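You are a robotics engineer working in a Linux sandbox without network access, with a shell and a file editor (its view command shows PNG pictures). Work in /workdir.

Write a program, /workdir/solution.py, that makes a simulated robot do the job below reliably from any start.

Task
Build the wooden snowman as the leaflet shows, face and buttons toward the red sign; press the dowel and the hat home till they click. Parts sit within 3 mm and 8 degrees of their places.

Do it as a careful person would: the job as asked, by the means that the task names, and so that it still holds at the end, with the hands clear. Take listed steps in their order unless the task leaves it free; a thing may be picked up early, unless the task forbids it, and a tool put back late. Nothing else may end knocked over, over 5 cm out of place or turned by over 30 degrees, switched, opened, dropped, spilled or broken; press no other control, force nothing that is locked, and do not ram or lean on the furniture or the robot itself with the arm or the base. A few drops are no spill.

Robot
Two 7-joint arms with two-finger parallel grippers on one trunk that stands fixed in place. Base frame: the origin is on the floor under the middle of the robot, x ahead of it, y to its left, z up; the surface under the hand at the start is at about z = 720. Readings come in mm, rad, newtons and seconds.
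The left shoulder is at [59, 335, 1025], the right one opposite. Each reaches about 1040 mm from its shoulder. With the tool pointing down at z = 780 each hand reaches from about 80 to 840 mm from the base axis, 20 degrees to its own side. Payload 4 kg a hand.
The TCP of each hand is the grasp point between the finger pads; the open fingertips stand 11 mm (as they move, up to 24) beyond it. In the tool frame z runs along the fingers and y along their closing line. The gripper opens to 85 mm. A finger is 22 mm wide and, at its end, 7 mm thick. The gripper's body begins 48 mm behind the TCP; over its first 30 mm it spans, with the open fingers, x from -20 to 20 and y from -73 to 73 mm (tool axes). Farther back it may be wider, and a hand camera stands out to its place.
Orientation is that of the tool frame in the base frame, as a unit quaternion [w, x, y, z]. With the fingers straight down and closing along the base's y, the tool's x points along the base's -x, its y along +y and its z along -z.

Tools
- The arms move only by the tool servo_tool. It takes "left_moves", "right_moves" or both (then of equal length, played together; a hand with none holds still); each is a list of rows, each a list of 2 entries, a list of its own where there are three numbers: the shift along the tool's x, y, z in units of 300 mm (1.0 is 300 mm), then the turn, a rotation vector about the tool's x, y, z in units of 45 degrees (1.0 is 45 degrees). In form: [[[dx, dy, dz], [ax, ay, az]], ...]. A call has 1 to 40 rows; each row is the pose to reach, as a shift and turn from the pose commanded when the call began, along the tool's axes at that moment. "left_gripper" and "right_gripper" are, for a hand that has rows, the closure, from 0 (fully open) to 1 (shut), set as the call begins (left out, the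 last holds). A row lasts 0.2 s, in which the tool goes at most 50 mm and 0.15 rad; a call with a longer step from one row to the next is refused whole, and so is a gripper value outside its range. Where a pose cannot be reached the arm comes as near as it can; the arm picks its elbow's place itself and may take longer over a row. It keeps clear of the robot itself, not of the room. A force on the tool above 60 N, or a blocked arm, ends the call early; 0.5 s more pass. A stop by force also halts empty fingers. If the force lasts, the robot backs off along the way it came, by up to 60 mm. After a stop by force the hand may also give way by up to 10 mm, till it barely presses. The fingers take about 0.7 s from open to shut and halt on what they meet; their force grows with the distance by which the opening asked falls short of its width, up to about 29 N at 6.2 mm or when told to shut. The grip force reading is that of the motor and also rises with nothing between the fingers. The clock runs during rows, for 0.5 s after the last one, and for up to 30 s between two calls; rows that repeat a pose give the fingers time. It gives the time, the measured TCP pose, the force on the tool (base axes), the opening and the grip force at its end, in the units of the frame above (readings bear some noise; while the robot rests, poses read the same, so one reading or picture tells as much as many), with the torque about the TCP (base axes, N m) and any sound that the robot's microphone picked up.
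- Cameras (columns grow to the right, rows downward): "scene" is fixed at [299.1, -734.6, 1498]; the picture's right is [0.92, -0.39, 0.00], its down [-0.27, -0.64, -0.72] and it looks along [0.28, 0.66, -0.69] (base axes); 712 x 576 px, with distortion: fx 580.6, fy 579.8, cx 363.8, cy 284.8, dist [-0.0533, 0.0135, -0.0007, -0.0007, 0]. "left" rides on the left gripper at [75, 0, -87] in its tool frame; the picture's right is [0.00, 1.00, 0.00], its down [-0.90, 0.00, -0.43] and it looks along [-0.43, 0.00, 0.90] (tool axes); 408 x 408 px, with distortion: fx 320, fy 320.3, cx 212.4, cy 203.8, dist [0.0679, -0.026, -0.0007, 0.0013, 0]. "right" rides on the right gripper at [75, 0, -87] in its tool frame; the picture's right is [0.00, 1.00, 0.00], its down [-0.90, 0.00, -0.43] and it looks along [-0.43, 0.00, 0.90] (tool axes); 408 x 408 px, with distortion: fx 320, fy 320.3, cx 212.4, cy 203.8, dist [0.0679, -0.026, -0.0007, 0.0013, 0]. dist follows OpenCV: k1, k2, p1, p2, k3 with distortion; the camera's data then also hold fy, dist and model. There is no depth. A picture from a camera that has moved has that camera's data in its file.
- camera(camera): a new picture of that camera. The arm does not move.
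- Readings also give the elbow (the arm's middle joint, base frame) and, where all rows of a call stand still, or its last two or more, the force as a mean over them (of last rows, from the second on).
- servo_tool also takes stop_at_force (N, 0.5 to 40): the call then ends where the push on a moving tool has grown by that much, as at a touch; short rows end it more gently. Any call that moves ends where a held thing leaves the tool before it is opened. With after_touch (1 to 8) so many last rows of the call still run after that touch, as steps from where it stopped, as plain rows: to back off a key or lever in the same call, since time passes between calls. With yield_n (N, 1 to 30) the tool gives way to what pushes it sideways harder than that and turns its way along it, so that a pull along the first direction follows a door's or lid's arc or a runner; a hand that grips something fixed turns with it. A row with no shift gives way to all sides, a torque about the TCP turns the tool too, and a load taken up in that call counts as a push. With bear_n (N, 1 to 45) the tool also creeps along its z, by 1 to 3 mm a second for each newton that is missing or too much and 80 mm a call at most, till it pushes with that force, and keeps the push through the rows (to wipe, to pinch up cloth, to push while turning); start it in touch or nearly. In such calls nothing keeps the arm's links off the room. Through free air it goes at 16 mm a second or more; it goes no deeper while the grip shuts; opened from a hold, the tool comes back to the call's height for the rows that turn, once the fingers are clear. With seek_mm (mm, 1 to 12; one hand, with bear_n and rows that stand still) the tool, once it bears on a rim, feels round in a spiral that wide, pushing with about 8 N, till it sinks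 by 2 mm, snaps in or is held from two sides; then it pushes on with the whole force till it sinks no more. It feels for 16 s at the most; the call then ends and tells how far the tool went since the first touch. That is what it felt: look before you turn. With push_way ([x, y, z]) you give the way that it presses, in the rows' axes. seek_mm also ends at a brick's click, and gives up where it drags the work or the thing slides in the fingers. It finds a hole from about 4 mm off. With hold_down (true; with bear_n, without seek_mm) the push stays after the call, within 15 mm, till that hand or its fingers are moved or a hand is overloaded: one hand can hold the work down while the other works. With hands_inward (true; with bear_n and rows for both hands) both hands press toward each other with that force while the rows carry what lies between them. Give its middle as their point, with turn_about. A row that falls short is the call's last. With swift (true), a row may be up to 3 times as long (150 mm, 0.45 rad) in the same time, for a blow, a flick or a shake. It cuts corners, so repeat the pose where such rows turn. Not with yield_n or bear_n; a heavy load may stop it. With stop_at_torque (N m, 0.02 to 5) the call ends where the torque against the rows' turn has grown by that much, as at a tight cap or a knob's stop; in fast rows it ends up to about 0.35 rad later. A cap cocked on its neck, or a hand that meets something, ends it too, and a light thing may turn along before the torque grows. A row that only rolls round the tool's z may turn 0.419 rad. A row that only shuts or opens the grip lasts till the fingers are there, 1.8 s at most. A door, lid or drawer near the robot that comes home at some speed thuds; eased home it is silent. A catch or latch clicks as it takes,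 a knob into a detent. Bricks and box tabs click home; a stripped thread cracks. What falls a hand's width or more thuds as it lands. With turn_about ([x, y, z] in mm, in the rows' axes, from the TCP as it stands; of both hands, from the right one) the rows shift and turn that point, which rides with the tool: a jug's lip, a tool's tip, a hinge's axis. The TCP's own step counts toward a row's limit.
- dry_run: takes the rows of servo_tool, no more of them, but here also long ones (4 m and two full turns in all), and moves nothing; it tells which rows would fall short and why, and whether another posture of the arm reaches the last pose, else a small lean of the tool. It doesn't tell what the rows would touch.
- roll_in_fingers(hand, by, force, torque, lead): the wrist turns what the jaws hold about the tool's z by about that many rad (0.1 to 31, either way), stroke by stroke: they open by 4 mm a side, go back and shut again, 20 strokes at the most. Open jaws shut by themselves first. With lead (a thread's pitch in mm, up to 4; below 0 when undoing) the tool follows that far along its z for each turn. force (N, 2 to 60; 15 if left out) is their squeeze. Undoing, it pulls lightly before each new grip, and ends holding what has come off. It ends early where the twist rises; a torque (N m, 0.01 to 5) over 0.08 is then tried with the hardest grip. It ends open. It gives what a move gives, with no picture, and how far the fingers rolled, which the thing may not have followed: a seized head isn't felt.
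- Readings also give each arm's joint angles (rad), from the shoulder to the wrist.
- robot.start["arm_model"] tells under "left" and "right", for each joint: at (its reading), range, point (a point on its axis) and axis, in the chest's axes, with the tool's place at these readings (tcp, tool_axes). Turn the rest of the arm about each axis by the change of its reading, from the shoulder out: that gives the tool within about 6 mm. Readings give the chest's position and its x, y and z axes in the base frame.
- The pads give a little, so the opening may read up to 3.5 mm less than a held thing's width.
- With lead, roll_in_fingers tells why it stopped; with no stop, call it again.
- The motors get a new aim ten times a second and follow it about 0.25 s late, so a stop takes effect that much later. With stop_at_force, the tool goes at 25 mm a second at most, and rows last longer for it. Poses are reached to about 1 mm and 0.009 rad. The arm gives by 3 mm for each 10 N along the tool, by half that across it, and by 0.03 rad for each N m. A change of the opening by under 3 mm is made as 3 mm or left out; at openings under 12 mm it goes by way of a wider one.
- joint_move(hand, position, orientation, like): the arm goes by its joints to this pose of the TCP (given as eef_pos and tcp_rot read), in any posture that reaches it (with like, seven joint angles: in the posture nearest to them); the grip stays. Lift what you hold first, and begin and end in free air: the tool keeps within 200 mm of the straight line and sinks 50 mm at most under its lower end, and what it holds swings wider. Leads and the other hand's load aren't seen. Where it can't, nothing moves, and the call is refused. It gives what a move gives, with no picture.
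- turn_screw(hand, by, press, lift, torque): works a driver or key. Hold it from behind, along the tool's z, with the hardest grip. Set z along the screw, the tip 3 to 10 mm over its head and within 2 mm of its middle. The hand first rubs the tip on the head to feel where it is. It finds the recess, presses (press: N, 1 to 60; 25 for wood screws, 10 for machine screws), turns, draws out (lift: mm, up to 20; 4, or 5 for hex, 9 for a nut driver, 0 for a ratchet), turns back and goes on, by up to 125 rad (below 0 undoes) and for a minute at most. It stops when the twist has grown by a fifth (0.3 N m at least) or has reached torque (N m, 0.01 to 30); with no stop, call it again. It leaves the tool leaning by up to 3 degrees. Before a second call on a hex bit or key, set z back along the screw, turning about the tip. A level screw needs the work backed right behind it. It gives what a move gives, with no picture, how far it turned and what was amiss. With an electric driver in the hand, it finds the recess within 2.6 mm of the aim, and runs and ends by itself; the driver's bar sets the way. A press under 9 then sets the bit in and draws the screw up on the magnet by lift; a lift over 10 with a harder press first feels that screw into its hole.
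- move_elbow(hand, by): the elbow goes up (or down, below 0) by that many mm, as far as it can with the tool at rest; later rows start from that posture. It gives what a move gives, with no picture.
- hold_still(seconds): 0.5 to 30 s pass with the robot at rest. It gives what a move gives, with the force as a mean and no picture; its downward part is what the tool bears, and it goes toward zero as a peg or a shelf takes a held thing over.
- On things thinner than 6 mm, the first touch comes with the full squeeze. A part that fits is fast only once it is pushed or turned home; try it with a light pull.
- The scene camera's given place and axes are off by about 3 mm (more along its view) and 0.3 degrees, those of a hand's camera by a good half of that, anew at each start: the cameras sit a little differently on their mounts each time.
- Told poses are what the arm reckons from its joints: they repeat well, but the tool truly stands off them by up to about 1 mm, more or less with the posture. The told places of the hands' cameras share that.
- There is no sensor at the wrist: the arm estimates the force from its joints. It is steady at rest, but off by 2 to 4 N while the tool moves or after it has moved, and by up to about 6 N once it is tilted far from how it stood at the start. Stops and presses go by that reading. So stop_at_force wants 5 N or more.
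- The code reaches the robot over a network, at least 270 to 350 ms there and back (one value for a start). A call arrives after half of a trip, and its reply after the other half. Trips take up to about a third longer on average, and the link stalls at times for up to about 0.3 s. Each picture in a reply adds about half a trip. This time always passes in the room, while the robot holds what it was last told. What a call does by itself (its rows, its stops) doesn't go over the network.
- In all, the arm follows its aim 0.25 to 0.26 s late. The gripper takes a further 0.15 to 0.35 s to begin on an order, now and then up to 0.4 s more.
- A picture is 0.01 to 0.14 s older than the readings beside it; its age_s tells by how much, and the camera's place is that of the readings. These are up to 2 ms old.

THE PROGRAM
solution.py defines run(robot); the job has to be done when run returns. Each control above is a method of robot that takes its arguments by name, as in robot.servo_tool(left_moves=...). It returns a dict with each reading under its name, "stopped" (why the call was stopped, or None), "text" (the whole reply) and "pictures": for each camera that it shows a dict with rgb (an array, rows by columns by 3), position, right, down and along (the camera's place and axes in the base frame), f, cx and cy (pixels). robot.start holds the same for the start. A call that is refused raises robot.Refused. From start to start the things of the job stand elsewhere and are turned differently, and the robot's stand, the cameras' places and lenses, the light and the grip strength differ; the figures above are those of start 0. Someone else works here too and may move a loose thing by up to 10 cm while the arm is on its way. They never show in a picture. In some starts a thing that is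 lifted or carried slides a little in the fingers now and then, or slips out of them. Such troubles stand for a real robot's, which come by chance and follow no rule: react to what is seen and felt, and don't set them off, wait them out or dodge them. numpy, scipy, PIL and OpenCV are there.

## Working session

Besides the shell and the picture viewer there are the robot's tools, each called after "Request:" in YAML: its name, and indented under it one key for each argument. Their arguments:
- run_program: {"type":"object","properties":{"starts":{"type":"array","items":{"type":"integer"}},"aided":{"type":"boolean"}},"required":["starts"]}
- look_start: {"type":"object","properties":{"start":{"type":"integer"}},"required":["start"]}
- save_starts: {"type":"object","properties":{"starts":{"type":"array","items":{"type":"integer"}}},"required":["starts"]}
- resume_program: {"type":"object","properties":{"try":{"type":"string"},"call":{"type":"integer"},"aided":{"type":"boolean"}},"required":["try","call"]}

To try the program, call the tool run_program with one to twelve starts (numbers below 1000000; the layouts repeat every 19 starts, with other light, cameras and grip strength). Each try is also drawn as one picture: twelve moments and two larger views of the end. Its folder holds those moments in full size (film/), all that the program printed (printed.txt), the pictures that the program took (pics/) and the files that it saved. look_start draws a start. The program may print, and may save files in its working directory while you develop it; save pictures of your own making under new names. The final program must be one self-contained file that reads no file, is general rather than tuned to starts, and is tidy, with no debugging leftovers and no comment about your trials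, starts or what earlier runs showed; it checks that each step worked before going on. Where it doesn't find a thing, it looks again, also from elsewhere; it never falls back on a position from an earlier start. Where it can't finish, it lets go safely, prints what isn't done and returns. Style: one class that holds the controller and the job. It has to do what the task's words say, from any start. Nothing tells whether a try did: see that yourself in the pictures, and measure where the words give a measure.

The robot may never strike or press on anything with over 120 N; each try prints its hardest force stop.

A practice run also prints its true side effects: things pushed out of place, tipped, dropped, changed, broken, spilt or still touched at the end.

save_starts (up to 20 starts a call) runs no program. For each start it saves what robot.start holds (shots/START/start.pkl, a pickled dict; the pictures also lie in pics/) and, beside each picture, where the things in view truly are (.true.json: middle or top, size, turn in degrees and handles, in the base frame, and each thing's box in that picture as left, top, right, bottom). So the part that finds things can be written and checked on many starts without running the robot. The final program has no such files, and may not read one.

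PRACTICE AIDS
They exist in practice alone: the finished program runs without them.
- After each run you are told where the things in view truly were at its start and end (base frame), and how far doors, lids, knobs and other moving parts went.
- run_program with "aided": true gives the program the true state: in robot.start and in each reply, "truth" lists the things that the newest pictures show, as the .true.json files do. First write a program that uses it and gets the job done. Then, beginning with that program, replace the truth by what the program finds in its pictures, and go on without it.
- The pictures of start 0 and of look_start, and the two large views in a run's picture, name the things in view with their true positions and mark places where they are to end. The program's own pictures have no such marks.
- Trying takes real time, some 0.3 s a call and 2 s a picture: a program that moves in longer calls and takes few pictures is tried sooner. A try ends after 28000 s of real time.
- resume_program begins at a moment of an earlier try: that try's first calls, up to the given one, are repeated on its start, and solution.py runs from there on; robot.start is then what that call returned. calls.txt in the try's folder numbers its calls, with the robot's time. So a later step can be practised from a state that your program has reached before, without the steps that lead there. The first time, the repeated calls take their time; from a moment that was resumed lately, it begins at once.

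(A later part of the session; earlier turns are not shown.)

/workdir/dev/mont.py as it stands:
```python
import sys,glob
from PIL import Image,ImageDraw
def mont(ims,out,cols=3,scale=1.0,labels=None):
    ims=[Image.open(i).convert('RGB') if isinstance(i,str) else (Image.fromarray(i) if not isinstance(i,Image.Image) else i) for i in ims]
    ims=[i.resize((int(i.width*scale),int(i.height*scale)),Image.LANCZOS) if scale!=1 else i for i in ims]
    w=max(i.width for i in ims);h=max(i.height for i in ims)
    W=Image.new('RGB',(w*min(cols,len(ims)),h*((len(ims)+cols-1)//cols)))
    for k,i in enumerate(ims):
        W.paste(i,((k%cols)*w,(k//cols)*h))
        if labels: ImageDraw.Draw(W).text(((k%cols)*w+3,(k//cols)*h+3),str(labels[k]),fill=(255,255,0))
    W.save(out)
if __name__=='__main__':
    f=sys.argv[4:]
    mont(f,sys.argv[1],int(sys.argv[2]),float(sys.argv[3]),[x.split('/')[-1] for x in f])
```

```bash
cd /workdir && sed -n 260,306p src/g_job.py && cat src/e_motion.py
```

```text
                self.where[name] = along(foot + way * model.half, way)
            elif name == host and name != 'stand':
                self.where[name] = seen
            elif share > 0.6:
                self.set_stand(seen)
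        return True

    def sight(self, hand, attitude=pose()):
        """Measures the held part and what it goes onto or into; if need be from elsewhere, or after a search."""
        load = self.held[hand]
        for attempt, least in enumerate((0.78, 0.72, 0.66, 0.6)):
            if attempt == 2:
                self.go(hand, moved(load.taken_at, Z * 120))
                self.find_stand()
            self.hover(hand, self.seat(load.name) @ attitude, attempt % 2)
            view = self.picture(hand)
            if self.see_load(hand, view) <= 0.45 and load.name in STACKED:
                raise RuntimeError(f'cannot see how the {load.name} sits in the fingers')
            view = covered(view, solids_of(PARTS[load.name], view.tool @ load.grip), 4)
            if self.see_host(HOSTS[load.name], view, least):
                return
        raise RuntimeError(f'cannot see the {HOSTS[load.name]}')

    def insert(self, hand, target):
        """Brings the held part onto the dowel or into the stand, trying around the place seen if it meets the rim."""
        load = self.held[hand]
        name, attitude = load.name, inverse(self.seat(load.name)) @ target
        tight = name in PRESSED
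        for ahead, aside in ((0, 0), (1.3, 0), (-1.3, 0), (0, 1.3), (0, -1.3), (2.6, 0), (-2.6, 0), (0, 0)):
            self.sight(hand, attitude)
            target, way = self.seat(name) @ attitude, self.way_in(name)
            home = target @ inverse(load.grip)
            across = home[:3, 1]
            entry = moved(home, self.way_out(name, target) + aside * across + ahead * np.cross(across, way))
            lead = place(inverse(home) @ moved(target, way * PARTS[name].half))
            self.move(hand, moved(entry, -way * 3), step=12)
            self.push(hand, moved(entry, way * 16), way, 8 if tight else 4, lead)
            if PARTS[name].soft and (self.see_load(hand, self.picture(hand)) < 0.6
                                     or (self.tool(hand) @ load.grip)[2, 2] < 0.97):
                self.move(hand, moved(entry, -way * 15), step=6)
                raise RuntimeError(f'the {name} has tipped in the fingers')
            self.trace_push(name, 6 - self.depth(name, self.tool(hand) @ load.grip))
            if self.depth(name, self.tool(hand) @ load.grip) > 3:
                if tight:
                    self.push(hand, moved(home, way * 2), way, 16)
                else:
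                    self.move(hand, moved(home, -way * min(7, (place(home) - place(entry)) @ way - 16)), step=6)


# ---------------------------------------------------------------- the robot and its job

HIGH, SWING_HEIGHT = 970.0, 1060.0
TRIES = 12
JOINT_STIFFNESS = 1.0e6


class SnowmanBuilder:
    """Controls both arms and builds the snowman step by step, checking each step by eye or by feel."""

    def __init__(self, robot):
        self.robot = robot
        self.readings = dict(robot.start)
        chest = pose(robot.start['chest position'], np.array(robot.start['chest axes']).T)
        self.arms = {hand: arm_of(robot.start['arm_model'][hand], chest) for hand in HANDS}
        self.aim = {hand: self.tool(hand) for hand in HANDS}
        self.slack = dict(self.aim)
        self.mount = {hand: MOUNT for hand in HANDS}
        self.gains = {hand: balance(robot.start['pictures'][hand]['rgb'], None) for hand in HANDS}
        self.held = {hand: None for hand in HANDS}
        self.where = {}
        self.rests = {}
        self.board = None
        self.leaflet = None
        self.calibrated = set()
        self.built = set()
        self.home = set()
        self.tried = []
        self.prodded = set()
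        self.handled = []

    # ------------------------------------------------------------ readings

    def tool(self, hand):
        rotation = Rotation.from_quat(np.roll(self.readings[hand + '_tcp_rot'], -1))
        return pose(self.readings[hand + '_eef_pos'], rotation.as_matrix())

    def joints(self, hand):
        return np.array(self.readings[hand + '_joint angles'])

    def opening(self, hand):
        return min(self.readings[hand + '_gripper_width'], FULL_OPENING)

    def force(self, hand):
        return np.array(self.readings[hand + '_ft_force'])

    def note(self, reply):
        """Takes in a reply with its sounds, and raises if a hand has lost what it held."""
        self.readings.update(reply)
        for sound in re.findall('snap|click|pop', ' '.join(re.findall('heard:.*', reply['text']))):
            if sound == 'pop':
                self.home.discard('crown' if 'crown' in self.home else 'dowel')
            else:
                self.home.add('crown' if 'dowel' in self.home else 'dowel')
        for hand, load in self.held.items():
            if load and self.opening(hand) < 0.5 * load.width:
                self.held[hand], self.aim[hand] = None, self.tool(hand)
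                raise RuntimeError(f'the {load.name} slipped out of the fingers')

    def picture(self, hand):
        picture = self.robot.camera(camera=hand)['pictures'][hand]
        self.gains[hand] = balance(picture['rgb'], self.gains[hand])
        return make_view(picture, hand, self.tool(hand), self.mount[hand], self.opening(hand), self.gains[hand])

    # ------------------------------------------------------------ room to move

    def gaps(self, points, ignore=()):
        """How far each point is from the nearest known thing on the table."""
        gap = np.full(points.shape[:-1], 1e3)
        things = {**{name: (PARTS[name], frame) for name, frame in self.where.items()}, **self.rests}
        for name, (part, frame) in things.items():
            if name not in ignore:
                gap = np.minimum(gap, distance_from(part, frame, points) + 2 * part.soft)
        if self.leaflet is not None:
            ahead, aside, up = np.moveaxis((points - place(self.leaflet)) @ self.leaflet[:3, :3], -1, 0)
            beyond_edge = np.maximum(abs(aside) - 230, up - 330)
            gap = np.minimum(gap, np.hypot(np.maximum(-ahead, 0), np.maximum(beyond_edge, 0)))
        return gap

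    def hand_balls(self, hand, opening=None):
        balls = gripper_balls(self.opening(hand) if opening is None else opening)
        if self.held[hand] is None:
            return balls
        return np.vstack([balls, balls_of(PARTS[self.held[hand].name], self.held[hand].grip)])

    def clearance(self, hand, joints, opening=None, ignore=()):
        """The least gap in each posture between an arm and the things, the table or the other arm."""
        points, radii = arm_balls(self.arms[hand], joints, self.hand_balls(hand, opening))
        gap = self.gaps(points, ignore) - radii
        gap = np.minimum(gap, points[..., 2] - radii - np.where(radii < 4, TABLE - 3, BOARD))
        if 'other arm' not in ignore:
            other = OTHER[hand]
            others, sizes = arm_balls(self.arms[other], self.joints(other), self.hand_balls(other))
            gap = np.minimum(gap, (norm(points[..., None, :] - others) - sizes).min(-1) - radii - 15)
        return gap.min(-1)

    # ------------------------------------------------------------ moving

    def servo(self, hand, path, opening=None, **options):
        """Sends the tool through these poses; tells whether it was let go all the way."""
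        while path:
            base = inverse(self.aim[hand])
            steps = list(itertools.takewhile(lambda step: norm(turn_of(step)) < 165, (base @ p for p in path[:40])))
            options[hand + '_moves'] = [[(place(s) / 300).tolist(), (turn_of(s) / 45).tolist()] for s in steps]
            if opening is not None:
                options[hand + '_gripper'] = float(np.clip(1 - opening / FULL_OPENING, 0, 1))
            reply = self.robot.servo_tool(**options)
            self.note(reply)
            if reply['stopped'] or 'short' in reply['text']:
                self.aim[hand] = self.tool(hand)
                if not (self.held[hand] and 'left the tool' in str(reply['stopped'])):
                    return False
                offsets = inverse(self.aim[hand]) @ np.array(path[:len(steps)])
                path = path[(norm(place(offsets)) + 5 * norm(turn_of(offsets))).argmin():]
            else:
                self.aim[hand], path = path[len(steps) - 1], path[len(steps):]
        return True

    def move(self, hand, goal, step=20, opening=None, rest=1, **options):
        return self.servo(hand, line(self.aim[hand], goal, step) + [goal] * rest, opening, **options)

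    def pace(self, hand):
        """The length of a row through free air."""
        return 30 if self.held[hand] else 45

    def set_opening(self, hand, opening):
        for _ in range(3):
            if self.servo(hand, [self.aim[hand]] * 2, opening):
                break

    def squeeze(self, hand, opening):
        """Shuts the fingers to an opening on something soft, and waits till they have settled."""
        self.servo(hand, [self.aim[hand]] * 2, opening)
        for _ in range(4):
            before = self.opening(hand)
            if self.servo(hand, [self.aim[hand]] * 2) and abs(self.opening(hand) - before) < 0.7:
                break

    def ready_fingers(self, hand, opening):
        """Opens or shuts empty fingers, after drawing them back from what they would touch."""
        widths = np.linspace(self.opening(hand), opening, 5)
        if min(self.clearance(hand, self.joints(hand), width) for width in widths) < 5:
            self.move(hand, self.aim[hand] @ pose(-Z * 50))
        self.set_opening(hand, opening)

    def give(self, hand, way):
        """How the tool shifts and turns for each newton that pushes it along a direction."""
        jac = jacobian(*forward(self.arms[hand], self.joints(hand)), 1)
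        change, fingers = jac @ jac[:3].T @ way / JOINT_STIFFNESS, self.tool(hand)[:3, 2]
        return np.r_[change[:3] + 0.15 * (way + fingers * (fingers @ way)), np.degrees(change[3:])]

    def push(self, hand, goal, way, limit, point=np.zeros(3), step=2.5, stay=False):
        """Moves along a direction to a pose in short steps, till a click or a force limit in N, and stays or eases off.

        A point of the tool is steered along its line against the arm's give. Tells how far short it ends."""
        def miss():
            return place(goal @ pose(point)) - place(self.tool(hand) @ pose(point))
        home, give, left = set(self.home), self.give(hand, way), miss() @ way
        soft = give[:3] @ way
        free_trim = place(self.aim[hand] @ pose(point)) - place(self.tool(hand) @ pose(point))
        load_trim, lag, blocked, going = np.zeros(3), 0.0, 0.0, True

        def aim(short, lag):
            at = moved(goal, free_trim + load_trim * lag - way * short)
            return nudged(at, give * lag / soft, np.eye(3))
        for _ in range(60):
            if left < 0.4 or lag > limit * soft or self.home > home or not going:
                break
            stride = min(step, left + 0.3)
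            depth, short = left - stride - lag, left - stride * (1 - blocked)
            going = self.move(hand, aim(short, short - depth), step=step + 2)
            before, left = left, miss() @ way
            lag, blocked = left - depth, np.clip(1.3 - 1.6 * (before - left) / stride, 0, 1)
            if lag < 3:
                free_trim = free_trim + 0.4 * (miss() - way * left)
            else:
                load_trim = load_trim + 0.4 * (miss() - way * left) / lag
        self.slack[hand] = aim(left, 0) if lag > 1.5 and going else self.aim[hand]
        if lag > 1.5 and going and not stay:
            self.move(hand, self.slack[hand], step=8)
        return left

    def way_up(self, hand, start, posture, height, is_free):
        """A free way from a pose up to a height, and its postures; None if the arm has none."""
        arm = self.arms[hand]
        inward = unit((arm.points[1] - place(start)) * [1, 1, 0])
        shapes = (height, 0), (height - 50, 120), (0, 120), (0, 220)
        for retreat, (knee, back) in itertools.product((0, 60, 140), shapes):
            clear = start @ pose(-Z * retreat)
            corners = [start, clear, raised(clear, knee), moved(raised(clear, height), inward * back)]
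            path = [start] + [at for one, other in zip(corners, corners[1:]) if (one != other).any()
                              for at in line(one, other, self.pace(hand))]
            joints = followed(arm, posture, path)
            if joints is not None and is_free(joints):
                return path, joints
        return None

    def routes(self, hand, goal, posture, is_free):
        """Ways to a pose, the lowest first; each is a list of legs (by joints or not, poses, postures)."""
        arm, start = self.arms[hand], self.aim[hand]
        for height in (0, max(place(start)[2], place(goal)[2]) + 40, HIGH, SWING_HEIGHT):
            ends = [self.way_up(hand, *end, height, is_free) for end in ((start, self.joints(hand)), (goal, posture))]
            if None in ends:
                continue
            (rise, risen), (sink, sunk) = ends[0], (part[::-1] for part in ends[1])
            for laps in (0, 1, -1):
                path = line(rise[-1], sink[0], self.pace(hand), laps) + sink[1:]
                crossed = followed(arm, risen[-1], path) if len(path) < 70 else None
                if crossed is not None:
                    yield [(False, rise[1:] + path, np.vstack([risen, crossed]))]
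            if height == SWING_HEIGHT:
                yield [(False, rise, risen), (True, sink[:1], sunk[:1]), (False, sink, sunk)]

    def go(self, hand, goal, opening=None, may_park=True, may_swing=True):
        """Brings the tool to a pose by a way that touches nothing; tells whether it got there."""
        if opening is not None and abs(opening - self.opening(hand)) > 5:
            self.ready_fingers(hand, opening)
        self.relax(hand)
        arm = self.arms[hand]
        (easy,), (room,) = postures(arm, [goal])
        at_ends = min(self.clearance(hand, easy, opening, ('other arm',)),
                      self.clearance(hand, self.joints(hand), opening))
        needed = min(12, 0.7 * at_ends, at_ends - 1.5)

        def is_free(joints):
            return self.clearance(hand, np.vstack([joints, (joints[1:] + joints[:-1]) / 2]), opening).min() >= needed
        best = None
        for legs in self.routes(hand, goal, easy, is_free):
            if not all(is_free(leg[2]) for leg in legs) or len(legs) > 1 and not may_swing:
                continue
            joints = np.vstack([leg[2] for leg in legs])
            rooms = joint_room(arm, joints)
            strain = max(0, abs(joints[-1] - easy)[:4].max() - 0.3) + 3 * max(0, min(room, 0.3) - rooms[-1]) \
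                + 5 * max(0, min(rooms[0], room, 0.2) - 0.03 - rooms.min())
            cost = len(joints) + 100 * strain + 30 * len(legs)
            if best is None or cost < best[0]:
                best = cost, legs
            if strain == 0 and len(joints) < 45:
                break
        if best is None:
            return may_park and self.park(OTHER[hand]) and self.go(hand, goal, opening, False)
        for by_joints, path, joints in best[1]:
            if by_joints and not self.swing_over(hand, path[0], joints[-1]):
                return self.go(hand, goal, opening, may_park, False)
            if not by_joints and not self.servo(hand, path + [path[-1]], opening):
                return False
        return True

    def relax(self, hand):
        """Turns joints that stand at their limits away from them, where there is room for that."""
        arm, joints = self.arms[hand], self.joints(hand)
        if joint_room(arm, joints) < 0.06:
            low, high = arm.limits[:, 0] + [0.25, 0.25, 0.25, 0.55, 0.25, 0.25, 0.25], arm.limits[:, 1] - 0.25
            way = np.linspace(joints, np.clip(joints, low, high), 8)
            gaps, frames = self.clearance(hand, way), forward(arm, way)[0]
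            if gaps.min() > min(5, gaps[0] - 1):
                self.servo(hand, list(self.aim[hand] @ inverse(frames[0]) @ frames))

    def swing_over(self, hand, goal, posture):
        """Moves an arm by its joints into another posture; tells whether it could."""
        orientation = np.roll(Rotation.from_matrix(goal[:3, :3]).as_quat(), 1)
        try:
            reply = self.robot.joint_move(hand=hand, position=place(goal).tolist(), orientation=orientation.tolist(),
                                          like=posture.tolist())
        except self.robot.Refused:
            return False
        self.note(reply)
        self.aim[hand] = self.tool(hand) if reply['stopped'] else goal
        return not reply['stopped']

    def park(self, hand):
        """Takes an empty hand out of the other one's way; tells whether it moved."""
        spot = np.array([430, SIDE[hand] * 430, HIGH + 30])
        if self.held[hand] or norm(place(self.aim[hand]) - spot) < 60:
            return False
        return self.go_to_best(hand, [(tool(spot, azimuth), 0) for azimuth in range(0, 360, 30)], may_park=False)

    def go_to_best(self, hand, choices, opening=None, margin=12, may_park=True):
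        """Goes to the best of several (pose, cost) that is in reach and clear; tells whether there was one."""
        if not choices:
            return False
        joints, room = postures(self.arms[hand], [goal for goal, _ in choices])
        costs = [cost for _, cost in choices] + 8 * abs(joints - self.joints(hand)).sum(-1) + cramp(room)
        idle = ('other arm',) if may_park and not self.held[OTHER[hand]] else ()
        usable = (room > 0.12) & (self.clearance(hand, joints, opening, idle) > margin)
        order = [i for i in np.argsort(costs) if usable[i]]
        return any(self.go(hand, choices[i][0], opening, may_park) for i in order[:8])

    def nearest_to(self, point, choices, opening, margin=12, hands=HANDS):
        """Brings the nearest empty hand that can to the best of several (pose, cost), and tells which it is."""
        for hand in sorted(hands, key=lambda side: norm(self.arms[side].points[1] - point)):
            if not self.held[hand] and self.go_to_best(hand, choices, opening, margin):
                return hand
        raise LookupError('no hand can get there')
```

```bash
cd /workdir && cat src/f_look.py && cat dev/t_drop.py && cat dev/rep.py dev/build.sh
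```

```text
    # ------------------------------------------------------------ finding the things

    def look(self, target, eyes, distance=160, hands=HANDS, ignore=()):
        """A picture of a point from the best of some (direction, cost) that has a free line of sight."""
        choices = []
        for way, cost in eyes:
            gap = self.gaps(target + np.outer(np.linspace(30, distance, 14), way), ignore).min()
            eye = along(target + way * distance, -way)
            choices += [(eye @ turn(Z * roll) @ turn(X * -8) @ inverse(MOUNT), cost + 15 * max(0, 12 - gap))
                        for roll in range(0, 360, 30) if gap > 0]
        return self.picture(self.nearest_to(target, choices, FULL_OPENING, hands=hands))

    def unhidden(self, view, frame, ignore):
        """A view without the things that stand between its camera and a pose, and without the brim behind the crown."""
        eye = place(view.camera)
        solids = [solid for name, other in self.where.items() if name not in (*ignore, 'stand', 'dowel')
                  and norm(place(other) - eye) < norm(place(frame) - eye) for solid in solids_of(PARTS[name], other)]
        if 'crown' in ignore and 'brim' in self.built:
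            solids += solids_of(PARTS['brim'], self.where['brim'])
        if 'dowel' in self.built and 'dowel' not in ignore:
            above = (inverse(self.where['dowel']) @ frame)[2, 3] + 10
            solids += solids_of(cut(PARTS['dowel'], min(above, 70), 80), self.where['dowel'])
        return covered(view, solids, 3)

    def overview(self, round_number):
        """Pictures of the whole table from above, from other places in each round."""
        x, tilt = ((590, 25.5), (500, 25.5), (640, 45))[round_number % 3]
        views = []
        for hand, y in (('left', 330), ('right', -110), ('right', -370), ('left', 90)):
            goal = viewpoint(np.array([x, y, BOARD]), 450, tool((0, 0, 0), 0, tilt, 180))
            if self.go(hand, goal, None if self.held[hand] else FULL_OPENING):
                views.append(self.picture(hand))
        return views

    def survey(self, wanted):
        """Finds the loose things anew, and looks from elsewhere as long as one of the wanted ones is missing."""
        for round_number in range(3):
            views = self.overview(round_number)
            if self.leaflet is None:
                self.leaflet, self.board = leaflet_in(views), board_in(views)
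            solids = [solid for name in self.built for solid in solids_of(PARTS[name], self.where[name])]
            if self.leaflet is not None:
                solids.append(box(self.leaflet @ pose(Z * 100), 1, 215, 100))
            self.identify([covered(view, solids, 2) for view in views])
            if all(name in self.where for name in wanted):
                return
        raise RuntimeError('cannot see the ' + ' or the '.join(name for name in wanted if name not in self.where))

    def identify(self, views):
        """Gives each loose part the likeliest place that the views show and that no likelier part takes."""
        loose = [name for name in STEPS if name not in self.built]
        if 'stand' not in self.where:
            loose.append('stand')
        for name in loose:
            self.where.pop(name, None)
        for rank, least in ((0, 0.55), (1, 0.5), (0, 0.35), (1, 0.35)):
            found = [(score + 0.15 * (name in TWIGS and self.within_board(place(frame)) > 0), name, frame)
                     for name in loose if name not in self.where for model, frames in restings(name)[rank:rank + 1]
                     for score, frame in sightings(model, frames, views)]
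            for score, name, frame in sorted(found, key=lambda entry: -entry[0]):
                taken = any(norm((place(frame) - place(self.where[other]))[:2]) < 18
                            for other in loose if other in self.where)
                if score > least and name not in self.where and not taken:
                    self.where[name] = frame
        if all(name in loose and name in self.where for name in TWIGS):
            self.where.update(zip(TWIGS, sorted((self.where[name] for name in TWIGS), key=lambda frame: -frame[1, 3])))
        for name in RESTS:
            if name in self.where and name + ' rest' not in self.rests:
                self.note_rest(name)

    def within_board(self, point):
        """How far inside the board's edge a point lies."""
        return 100 if self.board is None else cv2.pointPolygonTest(self.board, (point[0], point[1]), True)

    def note_rest(self, name):
        """Notes what a part rests on as a thing to keep clear of."""
        (radius, half, height), frame = RESTS[name], self.where[name]
        self.rests[name + ' rest'] = shape('blue', radius, half, []), moved(frame, Z * (BOARD + height - frame[2, 3]))

    def stand_in(self, view):
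        """The stand's pose in a view, turned as its sign tells; None if it isn't about where it was."""
        stand = self.where['stand']
        view = self.unhidden(view, stand, ('sign',))
        yaws = range(-20, 21, 10) if 'sign' in self.where else range(0, 360, 10)
        sign, share = recognised(PARTS['sign'], [stand @ turn(Z * yaw) @ SIGN_AT for yaw in yaws], [view],
                                 [2, 2, 0.5, 0, 0, 5], 12)
        stand = along(place(stand), Z, (place(sign) - place(stand)) @ sign[:3, 0] * sign[:3, 0])
        stand, rim_share = recognised(PARTS['stand'], [stand], [covered(view, solids_of(PARTS['sign'], sign), 6)],
                                      [3, 3, 4, 0, 0, 0])
        return stand if share > 0.5 and rim_share > 0.7 else None

    def set_stand(self, stand):
        """Notes the stand's pose, and with it that of everything on it."""
        stand = pose((*place(stand)[:2], BOARD + PARTS['stand'].half), stand[:3, :3])
        change = stand @ inverse(self.where['stand'])
        for name, frame in self.where.items():
            if name in self.built or name in STEPS and self.is_mounted(name, frame):
                self.where[name] = change @ frame
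        self.where['stand'], self.where['sign'] = stand, stand @ SIGN_AT

    def find_stand(self):
        """Measures where the stand is now and where its sign faces."""
        for attempt in range(3):
            eyes = [(heading(180 + aside + 100 * attempt, rise), abs(aside) / 3 + abs(rise - 55))
                    for aside in range(-60, 61, 30) for rise in (40, 55, 70)]
            stand = self.stand_in(self.look(place(self.where['stand']), eyes, 230, ignore=('stand', 'sign', *STEPS)))
            if stand is not None:
                return self.set_stand(stand)
            found = sightings(PARTS['stand'], restings('stand')[0][1], self.overview(attempt))
            if found:
                self.set_stand(pose(place(found[0][1]), self.where['stand'][:3, :3]))
                del self.where['sign']
        raise RuntimeError('cannot see the stand with its sign')

    def calibrate(self, hand):
        """Measures how a camera sits on its hand, from pictures of the stand with the hand rolled four ways."""
        top = place(self.where['stand']) + Z * PARTS['stand'].half
        azimuth = bearing(top - self.arms[hand].points[1])
        views, stands = [], []
        for roll, distance in ((180, 240), (180, 150), (-70 * SIDE[hand], 150), (0, 150)):
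            choices = [(viewpoint(top, distance + more, tool(top, azimuth, 25, roll + aside)), more + abs(aside))
                       for more in (0, 40) for aside in (0, -30, 30)]
            if self.go_to_best(hand, choices):
                view = self.picture(hand)
                stand = self.stand_in(view)
                if stand is not None:
                    views.append(covered(view, solids_of(PARTS['sign'], stand @ SIGN_AT), 6))
                    stands.append(stand)
                    self.set_stand(stand)
        if len(views) < 3 or np.ptp(place(np.array(stands)), axis=0)[:2].max() > 12:
            raise RuntimeError(f'the {hand} camera did not get a steady sight of the stand')
        self.mount[hand], middle = fitted_mount(views, stands)
        self.set_stand(pose(middle, self.where['stand'][:3, :3]))
        self.calibrated.add(hand)

    def model(self, name, frame):
        """The model of as much of a part as shows at this pose."""
        part = PARTS[name]
        if name == 'dowel' and frame[2, 2] > 0.9:
            return STANDING_DOWEL
        if name in PLUGGED and self.is_mounted(name, frame):
            return cut(part, SOCKET_DEPTH - part.half, 99)
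        return cut(part, 2 - part.half, part.half - 2) if part.colour == 'white' and name in self.built else part

    def under_head(self, name):
        return name == 'scarf' and 'head' in self.built

    def on_rest(self, name, frame):
        part, height = PARTS[name], frame[2, 3]
        return bool(part.raised) and abs(height - BOARD - part.raised) < 3 and height - underside(part, frame) < 11

    def inspect(self, name):
        """Measures a part's pose from two or more sides; tells whether it was there."""
        part, frame = PARTS[name], self.where[name]
        mounted = self.is_mounted(name, frame)
        guesses = [pose(place(frame), way[:3, :3]) for _, ways in restings(name) for way in ways
                   if name != 'dowel' or abs(way[2, 2] - frame[2, 2]) < 0.5]
        if mounted:
            guesses = [frame @ turn(Z * yaw) for yaw in range(0, 360, 5 if name == 'scarf' else 360)]
        rise = 45 if part.colour == 'white' or name in ('dowel', 'crown') else 60
        if mounted:
            rise = 50 if name == 'scarf' else 25
        front = bearing(frame[:3, 0]) + TAILS * (name == 'scarf') if mounted and name in FACING else None
        views, sides, ignore = [], [], [name, name + ' rest'] + ['head'] * self.under_head(name)
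        while True:
            eyes = [(heading(azimuth, up), abs(up - rise) + (0 if front is None else abs(wrapped(azimuth - front)) / 2))
                    for azimuth in range(0, 360, 30) for up in (rise - 15, rise, rise + 15)
                    if all(45 < abs(wrapped(azimuth - side)) < (135 if len(sides) == 1 else 181) for side in sides)]
            view = self.look(place(frame), eyes, 140 + part.half, ignore=ignore)
            views.append(self.unhidden(view, frame, (name,)))
            sides.append(bearing(place(view.camera) - place(frame)))
            tilt = 0 if part.colour == 'white' else 6
            frame, share = recognised(self.model(name, frame), guesses, views, [3, 3, 4, tilt, tilt, 8],
                                      70 if name in TWIGS and not mounted else 30)
            lead = math.inf
            if name in TWIGS and share > 0.3:
                frame = forked(frame, views, [0] if mounted else [0, 180])
                frame, share = fit(self.model(name, frame), frame, views, [2, 2, 2, 3, 3, 3], reaches=(6, 4, 2.5, 1.5))
                share *= mounted or agreement(part, frame, views) > 0.5
            elif part.colour == 'white' and share > 0.3:
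                ways = ALL_WAYS[:1 if name in self.built else 2 if mounted else None]
                frame, lead = likeliest_turn(part, pose(place(frame), self.where[name][:3, :3]), views, ways)
                frame, share = fit(self.model(name, frame), frame, views, [1, 1, 1, 2, 2, 4], reaches=(4, 2.5, 1.5))
                front = None if part.round else bearing(frame[:3, 0])
            share -= 0.5 * max(0, 0.3 - agreement(self.model(name, frame), frame, views))
            self.trace(name, frame, share, lead, views)
            if share < (0.3 if len(views) == 1 else part.sure):
                return False
            if len(views) > 1 and lead > 1.0 or len(views) > 3:
                break
        self.where[name] = self.settled(name, banded(frame, views) if name == 'crown' and not mounted else frame)
        self.where.update({plug: self.seat(plug) for plug in PLUGGED if plug in self.built and HOSTS[plug] == name})
        if self.on_rest(name, self.where[name]):
            self.note_rest(name)
        return True

    def settled(self, name, frame):
        """A measured pose, made level and set on its support where it nearly is."""
        part, frame = PARTS[name], righted(name, frame)
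        if self.is_mounted(name, frame) and name not in ('large ball', 'buttoned ball', 'scarf', 'head', 'brim'):
            return frame
        way = frame[:3, 2]
        if name == 'dowel' and way[2] > 0.9:
            return moved(frame, way * (BOARD - underside(part, frame)))
        level = Z * np.sign(way[2]) if abs(way[2]) > 0.7 else unit(way * [1, 1, 0])
        if norm(swing(way, level)) < 5:
            frame = turned(frame, swing(way, level))
        if name in PLUGGED and abs(bearing(frame[2])) < 15:
            frame = along(place(frame), frame[:3, 2], Z)
        gaps = [height - underside(part, frame) for height in (TABLE, BOARD)]
        gaps += [BOARD + part.raised - frame[2, 3]] if part.raised else []
        gaps += [self.seat(name)[2, 3] - frame[2, 3]] if name in STACKED else []
        gap = min(gaps, key=abs)
        return moved(frame, Z * gap) if abs(gap) < 2.5 else frame

    def locate(self, name):
        """Measures where a part is: where it was, or else on the snowman, or else anywhere on the table."""
        if name in self.where and self.inspect(name):
            return
        self.find_stand()
        self.where[name] = self.seat(name)
        if self.inspect(name):
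            return
        if name not in self.built:
            self.survey([name])
            if self.inspect(name):
                return
        raise RuntimeError(f'cannot make out how the {name} lies')
# t_drop.py : share of landing poses near the stand for which there is a plan
exec(open('/workdir/dev/lib.py').read())
import multiprocessing as mp
def sample(b,name,kind,rng):
    part=PARTS[name]; c=place(b.where['stand'])*[1,1,0]; top=BOARD+20
    for _ in range(10000):
        a=rng.uniform(0,360); yaw=rng.uniform(0,360)
        if kind=='board': F=along(c+heading(a)*rng.uniform(52,100)+Z*(BOARD+part.radius),heading(yaw),Z)
        elif kind=='top': F=along(c+heading(a)*rng.uniform(24,49)+Z*(top+part.radius),heading(yaw),Z)
        else:
            L=rng.uniform(part.half+1,2*part.half-2); slope=math.degrees(math.asin(min(20/L,.9)))
            down=heading(a+rng.uniform(-45,45),-slope)
            F=along(c+heading(a)*51+Z*top+down*(L-part.half),down*rng.choice([1,-1]),Z)
            F=moved(F,Z*(BOARD-underside(part,F)))
            while distance_from(PARTS['stand'],b.where['stand'],carried(F,np.outer(np.linspace(-1,1,40)*part.half,Z))).min()<part.radius-1.5: F=moved(F,heading(a)*.5)
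        P=carried(F,np.outer(np.linspace(-1,1,30)*(part.half-2),Z))
        rad=part.radius-.3
        sign=(abs((P-place(b.where['sign']))@b.where['sign'][:3,:3])<np.array([1.5,24,7])+rad).all(1).any()
        if not sign and (norm(P-place(b.where['large ball']))-28).min()>rad and (kind!='board' or norm((P-c)[:,:2]).min()>52+rad): return F
def job(a):
    run,name,kind,seed=a
    b=builder(run); b.tried=[]; b.trace_plan=b.trace
    b.built=set(STEPS[:STEPS.index(name)]); b.held={h:None for h in HANDS}
    for n in STEPS:
        if n in b.built: b.where[n]=b.seat(n)
        else: b.where.pop(n,None)
    b.where[name]=F=sample(b,name,kind,np.random.default_rng(seed))
    t=time.time()
    try: p=b.plan(name); r='seat' if b.is_mounted(name,p.target) else 'stop'
    except RuntimeError: r='none'
    return a,r,F,time.time()-t
if __name__=='__main__':
    N=int(sys.argv[1]); names=sys.argv[2:] or ['left twig','right twig','nose']
    J=[(['55:217','55:213'][s%2],n,k,s) for n in names for k in ('board','lean','top') for s in range(N)]
    with mp.Pool(mp.cpu_count()) as pool: R=pool.map(job,J,chunksize=1)
    pickle.dump(R,open('/workdir/v/drop.pkl','wb'))
    for n in names:
        for k in ('board','lean','top'):
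            rs=[r for a,r,F,t in R if a[1:3]==(n,k)]
            print(n,k,{x:rs.count(x) for x in ('seat','stop','none')},f'{max(t for a,r,F,t in R if a[1:3]==(n,k)):.0f}s')
def rep(f,*pairs):
    f='/workdir/src/'+f if '/' not in f else f
    s=open(f).read()
    for a,b in pairs:
        assert s.count(a)==1,(f,a,s.count(a))
        s=s.replace(a,b)
    open(f,'w').write(s)
#!/bin/bash
# build.sh            -> final program ; build.sh X.py -> dev program
cd /workdir
if [ -z "$1" ]; then cat src/*.py | grep -v "^ *self\.trace" > solution.py; else cat $(ls src/*.py | grep -v z_run) dev/hook.py "$@" > solution.py; fi
python -c "import ast;ast.parse(open('solution.py').read())" && wc -l solution.py
```

```bash
cd /workdir && cat dev/lib.py && cat dev/hook.py && cat dev/sim.py | head -120
```

```text
import pickle,glob,sys,time,json
for _f in sorted(glob.glob('/workdir/src/[a-d]_*.py')): exec(compile(open(_f).read(),_f,'exec'))
sys.path.insert(0,'/workdir/dev')
from mont import mont
np.set_printoptions(suppress=True,linewidth=200,precision=2)
def campose(p): return pose(p['position'],Rotation.from_matrix(np.column_stack([p['right'],p['down'],p['along']])).as_matrix())
def tl(r,h): return campose(r['pictures'][h])@inverse(MOUNT) if h+'_eef_pos' not in r else pose(r[h+'_eef_pos'],Rotation.from_quat(r[h+'_tcp_rot'],scalar_first=True).as_matrix())
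def oldviews(run):
    return {t:make_view(r['pictures'][c],c,tl(r,c),MOUNT,r.get(c+'_gripper_width',85),np.ones(3)) for t,c,r in pickle.load(open(glob.glob(f'/workdir/runs/{run}*')[0]+'/log.pkl','rb')) if c!='scene'}
def overlay(view,items,size=380,zoom=None,showfree=False):
    """items: (part,frame)"""
    P=[project(view,carried(T,outline(p,T,view)[0])) for p,T in items]
    A=np.concatenate(P); H,W=view.free.shape; A=A[(A>0).all(1)&(A<W).all(1)]
    if not len(A): A=np.array([[0,0],[W,H]])
    c=(A.min(0)+A.max(0))/2; z=zoom or size/(np.ptp(A,axis=0).max()+24)
    M=np.array([[z,0,size/2-z*c[0]],[0,z,size/2-z*c[1]]])
    src=view.image*(1 if not showfree else (0.6+0.4*view.free[...,None]))
    im=cv2.warpAffine(np.clip(src,0,255).astype(np.uint8),M,(size,size),flags=cv2.INTER_CUBIC)
    for p in P:
        for u in p@M[:,:2].T+M[:,2]: cv2.circle(im,tuple(int(x) for x in (u*16).round()),14,(0,255,0),-1,cv2.LINE_AA,4)
    return im
def rundir(run):
    run=str(run)
    if '/' in run: return run
    r,_,st=run.partition(':')
    if r=='-': r=sorted(glob.glob('/workdir/runs/*'))[-1].split('/')[-1][:3]
    return sorted(glob.glob(f'/workdir/runs/{int(r):03d}_start{st or "*"}'))[0]
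def load(run): return pickle.load(open(rundir(run)+'/log.pkl','rb'))
def mkview(e,mount=None):
    g=balance(e['pic']['rgb'],e['gains'])
    return make_view(e['pic'],e['hand'],e['tool'],e['mount'] if mount is None else mount,e['opening'],g)
def u8(a): return np.clip(a,0,255).astype(np.uint8)
NAMES={'large ball':'large ball','buttoned ball':'buttoned ball','felt scarf':'scarf','snowman head':'head','hat brim':'brim','carrot nose':'nose','long dowel':'dowel','hat crown':'crown','log stand':'stand'}
def truth_poses(truth):
    out={}
    for t in truth:
        c=np.array(t['centre'],float); n=NAMES.get(t['name'])
        if t['name']=='twig arm': n='left twig' if t['yaw']>0 else 'right twig'
        if n is None: continue
        T=pose(c)@turn(Z*(t['yaw']-90))
        if t['tilt']>170: T=T@turn(X*180)
        if n in('nose','left twig','right twig'): T=along(c,heading(t['yaw']),Z)
        if n=='stand': T[2,3]-=7; out['sign']=T@SIGN_AT
        if n=='brim': T[2,3]+=.5
        if n=='scarf': T=T@pose((4.5,2.5,0))
        out[n]=T
    return out
RUNS=['8:0']+[f'9:{k}' for k in (2,3,5,7,8,9,11,12,15,16,17)]
def alltruth(L):
    o={}
    for e in L: o={**truth_poses(e['truth']),**o}
    return o
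def builder(run, step='end'):
    exec(''.join(open(f).read() for f in sorted(glob.glob('/workdir/src/[e-y]_*.py'))), globals())
    n,blob=pickle.load(open(rundir(run)+'/states.pkl','rb'))[step]
    b=SnowmanBuilder.__new__(SnowmanBuilder); vars(b).update(pickle.loads(blob)); [vars(p).setdefault("wide_from",-p.half) for p,_ in b.rests.values()]; b.trace=lambda *a,**k:None; b.built=set(b.built); vars(b).setdefault('tried',[]); vars(b).setdefault('home',vars(b).get('snapped'))
    return b
def at_call(run, n, step='end'):
    """an offline builder as it stood after call n (things as at the last picture before it)"""
    b=builder(run, step)
    for k,name,kw,aim,fn,r in pickle.load(open(rundir(run)+'/calls.pkl','rb')):
        if k<=n: b.readings.update(r)
    e=[e for e in load(run) if e['n']<=n][-1]
    b.where=dict(e['where']); b.built=set(e['built']); b.held={h:l and Record(**l) for h,l in e['held'].items()}
    b.aim={h:b.tool(h) for h in HANDS}
    b.trace_push=b.trace_plan=b.trace
    return b
def fake(b, verbose=True):
    """lets an offline builder move by the model's kinematics"""
    def put(hand, T, j):
        b.aim[hand]=T; b.readings[hand+'_eef_pos']=place(T); b.readings[hand+'_tcp_rot']=np.roll(Rotation.from_matrix(T[:3,:3]).as_quat(),1); b.readings[hand+'_joint angles']=j
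    def servo(hand, path, opening=None, **k):
        j=followed(b.arms[hand], b.joints(hand), path)
        if verbose: print('   servo',hand,len(path),opening,place(path[-1]).round(), 'FAIL' if j is None else f'clear {b.clearance(hand,j,opening).min():.1f}')
        if j is None: return False
        put(hand,path[-1],j[-1])
        if opening is not None: b.readings[hand+'_gripper_width']=opening
        return True
    def swing(hand,goal,posture):
        if verbose: print('   swing',hand,place(goal).round())
        put(hand,goal,posture); return True
    b.servo=servo; b.swing_over=swing; b.prodded=getattr(b,'prodded',set()); b.trace_push=b.trace_plan=b.trace
    return b


# ================= DEV HOOK =================
import pickle, time, traceback, sys
np.set_printoptions(suppress=True, linewidth=200, precision=2)
class Spy:
    def __init__(s, robot):
        s._r = robot; s.start = robot.start; s.Refused = robot.Refused; s.n = 0; s.truth = robot.start.get('truth'); s.pic = None; s.calls = []
    def __getattr__(s, name):
        f = getattr(s._r, name)
        def g(**k):
            s.n += 1
            try: r = f(**k)
            except s.Refused as e:
                print('   REFUSED', name, str(e)[:200]); raise
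            if 'truth' in r and name == 'camera': s.truth = r['truth']
            if name == 'camera': s.pic = r['pictures'][k['camera']]
            else:
                extra = [l for l in r['text'].split('\n') if 'short' in l or not l.startswith(('left', 'right', 'chest', 'clock', 'stopped', 'truth'))]
                if extra or r['stopped']: BUILDER[0].say('   CALL', name, r['stopped'], [e[:200] for e in extra])
            s.calls.append((s.n, name, {a: (len(b) if a.endswith('moves') else b) for a, b in k.items()}, BUILDER[0].aim.copy(), sys._getframe(3).f_code.co_name, {a: b for a, b in r.items() if a not in ('pictures', 'text', 'truth')}))
            return r
        return g
TRUE={'large ball':'large ball','buttoned ball':'buttoned ball','scarf':'felt scarf','head':'snowman head','brim':'hat brim','nose':'carrot nose','dowel':'long dowel','crown':'hat crown','stand':'log stand','left twig':'twig arm','right twig':'twig arm'}
class Dev(SnowmanBuilder):
    def __init__(s, robot):
        s.log = []; s.tag = ''; s.out = open('trace.txt', 'w'); s.states = {}
        super().__init__(robot)
    def say(s, *a):
        print(f"[{s.robot.n} {s.readings['clock']:.0f}s]", *a, file=s.out, flush=True)
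    def picture(s, hand):
        v = super().picture(hand)
        f = sys._getframe(1); tag = s.tag or (f.f_back if f.f_code.co_name == 'look' else f).f_code.co_name
        s.log.append(dict(tag=tag, n=s.robot.n, hand=hand, pic=s.robot.pic, tool=v.tool, mount=s.mount[hand], opening=s.opening(hand), gains=s.gains[hand], truth=s.robot.truth, where=dict(s.where), built=list(s.built), held={h: l and dict(vars(l)) for h, l in s.held.items()}, joints=s.joints(hand), fits=[]))
        v.log = s.log[-1]
        return v
    def true(s, name):
        return [t for t in (s.robot.truth or []) if name in t['name']]
    def trace(s, name, frame, share, lead, views, model=None):
        views[-1].log['fits'].append((name, frame, share, vars(model) if model else None))
        T = sorted(s.true(TRUE[name]), key=lambda t: norm(np.array(t['centre']) - place(frame)))
        tr = ''
        if T:
            t = T[0]; c = np.array(t['centre'], float) - (Z * 7 if name == 'stand' else 0)
            yaw = bearing(frame[:3, 2]) if name in PLUGGED else bearing(frame[:3, 0]) + 90
            tr = f"err {(place(frame) - c).round(1)} yaw {wrapped(yaw - t['yaw']):.1f} truetilt {t['tilt']}"
        s.say(sys._getframe(1).f_code.co_name, name, views[-1].hand[0], len(views), place(frame).round(1), f"az {bearing(frame[:3, 0]):.1f} tilt {math.degrees(math.acos(np.clip(frame[2, 2], -1, 1))):.1f} share {share:.2f} lead {lead:.1f}", tr)
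    def trace_push(s, name, short):
        s.say('  pushed', name, f'short {short:.1f} clicks {len(s.home)}')
    def trace_plan(s, name, p):
        d = lambda T: f"az {bearing(T[:3, 2]):.0f} tilt {math.degrees(math.acos(np.clip(-T[2, 2], -1, 1))):.0f} camaz {bearing(T[:3, 0]):.0f}"
        s.say('PLAN', name, p.hand, f'cost {p.cost:.0f}', 'pick', d(s.where[name] @ inverse(p.grip)), 'put', d(p.target @ inverse(p.grip)), place(p.target).round(), f'yaw {bearing(p.target[:3, 0]):.0f}', 'grip', place(p.grip).round(1))
    def do_step(s, name):
        s.states[name + "'" * sum(k.rstrip("'") == name for k in s.states)] = (s.robot.n, pickle.dumps({k: v for k, v in vars(s).items() if k not in ('robot', 'log', 'out', 'states', 'tag')}))
        s.say('=== STEP', name)
        ok = super().do_step(name)
        s.say('=== DONE' if ok else '=== FAILED', name)
        s.dump()
        return ok
    @contextlib.contextmanager
    def attempt(s, what):
        with super().attempt(what):
            try: yield
            except RuntimeError: raise
            except LookupError as e:
                if type(e) is not LookupError: s.say('>> BUG', traceback.format_exc())
                else: s.say('   at', [f.name for f in traceback.extract_tb(e.__traceback__)][1:])
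                raise
            except Exception:
                s.say('>> BUG', traceback.format_exc()); raise
    def dump(s):
        s.states['end'] = (s.robot.n, pickle.dumps({k: v for k, v in vars(s).items() if k not in ('robot', 'log', 'out', 'states', 'tag')}))
        pickle.dump(s.log, open('log.pkl', 'wb')); pickle.dump(s.robot.calls, open('calls.pkl', 'wb')); pickle.dump(s.states, open('states.pkl', 'wb'))
_print = print
def print(*a, **k):
    _print(*a, **k)
    if 'file' not in k and BUILDER: BUILDER[0].say('>>', *a)
BUILDER = []
def make(robot, state=None):
    if state is None: b = Dev(Spy(robot))
    else:
        import base64
        b = Dev.__new__(Dev); b.robot = Spy(robot); b.log = []; b.tag = ''; b.out = open('trace.txt', 'w'); b.states = {}
        vars(b).update(pickle.loads(base64.b64decode(state)))
        b.built = set(b.built); vars(b).setdefault('home', vars(b).get('snapped')); vars(b).setdefault('tried', []); vars(b).setdefault('prodded', set()); vars(b).__setitem__('handled', b.handled if isinstance(vars(b).get('handled'), list) else ['x']); [vars(p).setdefault('wide_from', -p.half) for p, _ in b.rests.values()]
    BUILDER[:] = [b]
    return b
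# sim.py seeds layouts : kinematic run of the whole job with perfect sight
exec(open('/workdir/dev/lib.py').read())
import traceback, collections
SRC={}
for r in (39,41,42,46):
    for d in glob.glob(f'/workdir/runs/0{r}_*'): SRC[int(d.split('start')[1])%19]=d
builder('42:26')
def quat(T): return np.roll(Rotation.from_matrix(T[:3,:3]).as_quat(),1)
class Fake:
    class Refused(Exception): pass
    def __init__(s,b,rng): s.b=b; s.rng=rng; s.rows=0; s.swings=0; s.shorts=0; s.low=(99,None); s.minroom=9
    def servo_tool(s,**k):
        b=s.b; out={'stopped':None,'text':''}
        for h in HANDS:
            if h+'_moves' not in k: continue
            arm=b.arms[h]; j=b.joints(h); base=b.tool(h); J=[]
            for sh,tu in k[h+'_moves']:
                goal=base@pose(np.array(sh)*300,turn(np.array(tu)*45)[:3,:3])
                j=j+s.rng.normal(0,0.004,7)
                for _ in range(6):
                    ch,miss=joint_step(arm,j,goal); j=np.clip(j+ch,arm.limits[:,0],arm.limits[:,1])
                    if miss<1e-4: break
                J.append(j); s.rows+=1
                if miss>1e-2:
                    out['text']='short'; s.shorts+=1; b.say('SHORT',h,j.round(2),stack()); goal=forward(arm,j)[0]; break
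            s.minroom=min(s.minroom,joint_room(arm,np.array(J)).min())
            if h+'_gripper' in k: out[h+'_gripper_width']=max(FULL_OPENING*(1-k[h+'_gripper']),b.block[h])
            out.update({h+'_eef_pos':place(goal),h+'_tcp_rot':quat(goal),h+'_joint angles':j})
            if 'go' in stack():
                c=b.clearance(h,np.array(J),out.get(h+'_gripper_width')).min()
                if c<s.low[0]: s.low=(round(c,1),stack())
                if c<3:
                    pts,rad=arm_balls(arm,np.array(J),b.hand_balls(h,out.get(h+'_gripper_width')))
                    things={**{n:(PARTS[n],f) for n,f in b.where.items()},**b.rests}
                    g={n:round(float((distance_from(p,f,pts)-rad).min()),1) for n,(p,f) in things.items()}
                    i=b.clearance(h,np.array(J),out.get(h+'_gripper_width')).argmin()
                    k_=(pts[i,:,2]-rad).argmin(); b.say('lowest ball',k_,len(rad),pts[i,k_].round(),rad[k_],'held',b.held[h] and b.held[h].name,'gaps',(b.gaps(pts[i])-rad).min().round(1),(b.gaps(pts[i])-rad).argmin(),'tool',place(forward(arm,J[i])[0]).round())
                    b.say('LOW',round(c,1),h,f'row {i}/{len(J)}','noarm',round(b.clearance(h,np.array(J),out.get(h+'_gripper_width'),('other arm',)).min(),1),{n:v for n,v in g.items() if v<3},stack())
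        return out
    def joint_move(s,hand,position,orientation,like):
        s.swings+=1
        return {'stopped':None,'text':'',hand+'_eef_pos':np.array(position),hand+'_tcp_rot':np.array(orientation),hand+'_joint angles':np.array(like)}
def stack(): return [f.name for f in traceback.extract_stack() if f.name not in ('<module>','one','servo','servo_tool','stack','build','follow_leaflet','do_step','<genexpr>','move','amend')]
def recognised(part,guesses,*a):
    L=sys._getframe(1).f_locals
    return L['frame'],1.0
def fit(part,frame,*a,**k): return frame,1.0
def likeliest_turn(part,frame,*a): return frame,9
def covered(view,*a): return view
def banded(frame,views): return frame
def forked(frame,*a): return frame
def agreement(*a): return 1.0
class Sim(SnowmanBuilder):
    def say(s,*a): s.lines.append(' '.join(map(str,a)))
    def picture(s,hand): s.pics+=1; return Record(hand=hand,tool=s.tool(hand),camera=s.tool(hand)@MOUNT)
    def trace_push(s,*a): pass
    def trace_plan(s,name,p): s.plans.append(name[:4]); s.verbose and print('PLAN',name,p.hand,round(p.cost),place(p.target).round())
    def stand_in(s,view): return s.where['stand']
    def see_load(s,hand,view): return 1.0
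    def see_host(s,*a): return True
    def prepare(s): return True
    def watch(s,hand):
        try: 
            load=s.held[hand]; keep=load.grip,s.where[HOSTS[load.name]]
            super().watch(hand); load.grip,s.where[HOSTS[load.name]]=keep
        except LookupError: s.say('no watch',s.held[hand].name); raise
    def grip(s,name,hand,frame):
        s.block[hand]=s.jaws(name)[0]-1; super().grip(name,hand,frame)
    def let_go(s,hand):
        s.block[hand]=0; name=s.held[hand].name; super().let_go(hand)
        if s.is_mounted(name,s.where[name]):
            off=inverse(s.seat(name))@s.where[name]
            s.where[name]=s.where[name]@pose(-Z*off[2,3]*np.sign(off[2,2]))
            if name in FACING and name not in s.built and s.rng.random()<s.twist: s.where[name]=s.where[name]@turn(Z*s.rng.uniform(-25,25))
            if name in PLUGGED and s.rng.random()<s.twist:
                a=s.rng.uniform(-12,12); c=place(s.where['stand'])
                for n in s.where:
                    if n in (('head','nose') if name=='nose' else ('buttoned ball','scarf','head','nose',*TWIGS)) and s.is_mounted(n,s.where[n]) or n==name: s.turned[n]=turned(s.where[n],Z*a,c)
                s.where.update(s.turned); s.turned={}
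    def pinch(s): super().pinch(); s.home.add('nose')
    def press_twigs(s): super().press_twigs(); s.home.update(TWIGS)
    def press(s,name): super().press(name); s.home.add(name)
    @contextlib.contextmanager
    def attempt(s,what):
        try: yield
        except Exception as e: s.say('>>',what,repr(e),[f.name for f in traceback.extract_tb(e.__traceback__)][2:])
    def review(s,names):
        r=super().review(names)
        if r: s.say('review wrong',r)
        return r
def one(layout,seed,verbose=False):
    global TRIES; TRIES=6
    b=builder(SRC[layout],'dowel'); b.__class__=Sim; TRIES=6
    rng=np.random.default_rng(seed*100+layout); b.rng=rng; b.robot=Fake(b,rng); b.lines=[]; b.pics=0; b.plans=[]; b.block=dict(left=0,right=0); b.handled=[]; b.prodded=set(); b.turned={}; b.verbose=verbose
    b.twist=0.3*(seed>0); b.rests={}; [b.note_rest(n) for n in RESTS if n in b.where]
    for h in HANDS:
        T=forward(b.arms[h],b.joints(h))[0]; b.readings[h+'_eef_pos']=place(T); b.readings[h+'_tcp_rot']=quat(T); b.aim[h]=T
    moves=[]
    for name in ['stand',*STEPS] if seed else []:
        if rng.random()<(0.3 if name not in RESTS else 0.15):
            for _ in range(50):
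                sh=heading(rng.uniform(0,360))*rng.uniform(20,100); T=moved(b.where[name],sh); p=PARTS[name]
                if name in RESTS:
                    model,ways=restings(name)[1]; w=ways[rng.integers(len(ways))]; T=pose((*place(T)[:2],w[2,3]),w[:3,:3]); T=righted(name,T)
                else: T=turned(T,Z*rng.uniform(-1,1)*(10 if name=='stand' else 180))
                B=balls_of(p,T)
                if (b.gaps(B[:,:3],(name,'sign'))-B[:,3]).min()>(40 if name=='stand' else 12) and cv2.pointPolygonTest(b.board,tuple(place(T)[:2]),True)>p.radius:
                    if name=='stand': b.set_stand(T)
                    else: b.where[name]=T
                    moves.append(name); break
    t=time.time(); stand=place(b.where['stand'])[:2].round()
    undone=b.follow_leaflet()
    for h in HANDS:
        if not b.park(h): b.say('not parked',h) if norm(place(b.aim[h])[:2]-stand)<250 else 0
    r=b.robot
    print(f'L{layout} seed {seed} stand {stand} {"UNDONE "+str(undone) if undone else "ok"} rows {r.rows} swings {r.swings} pics {b.pics} plans {len(b.plans)} room {r.minroom:.2f} low {r.low[0]} {time.time()-t:.0f}s moved {moves}',flush=True)
    for l,n in collections.Counter(b.lines).items(): print('     ',n,l[:230],flush=True)
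    return b
if __name__=='__main__':
    for seed in eval(sys.argv[1]):
```

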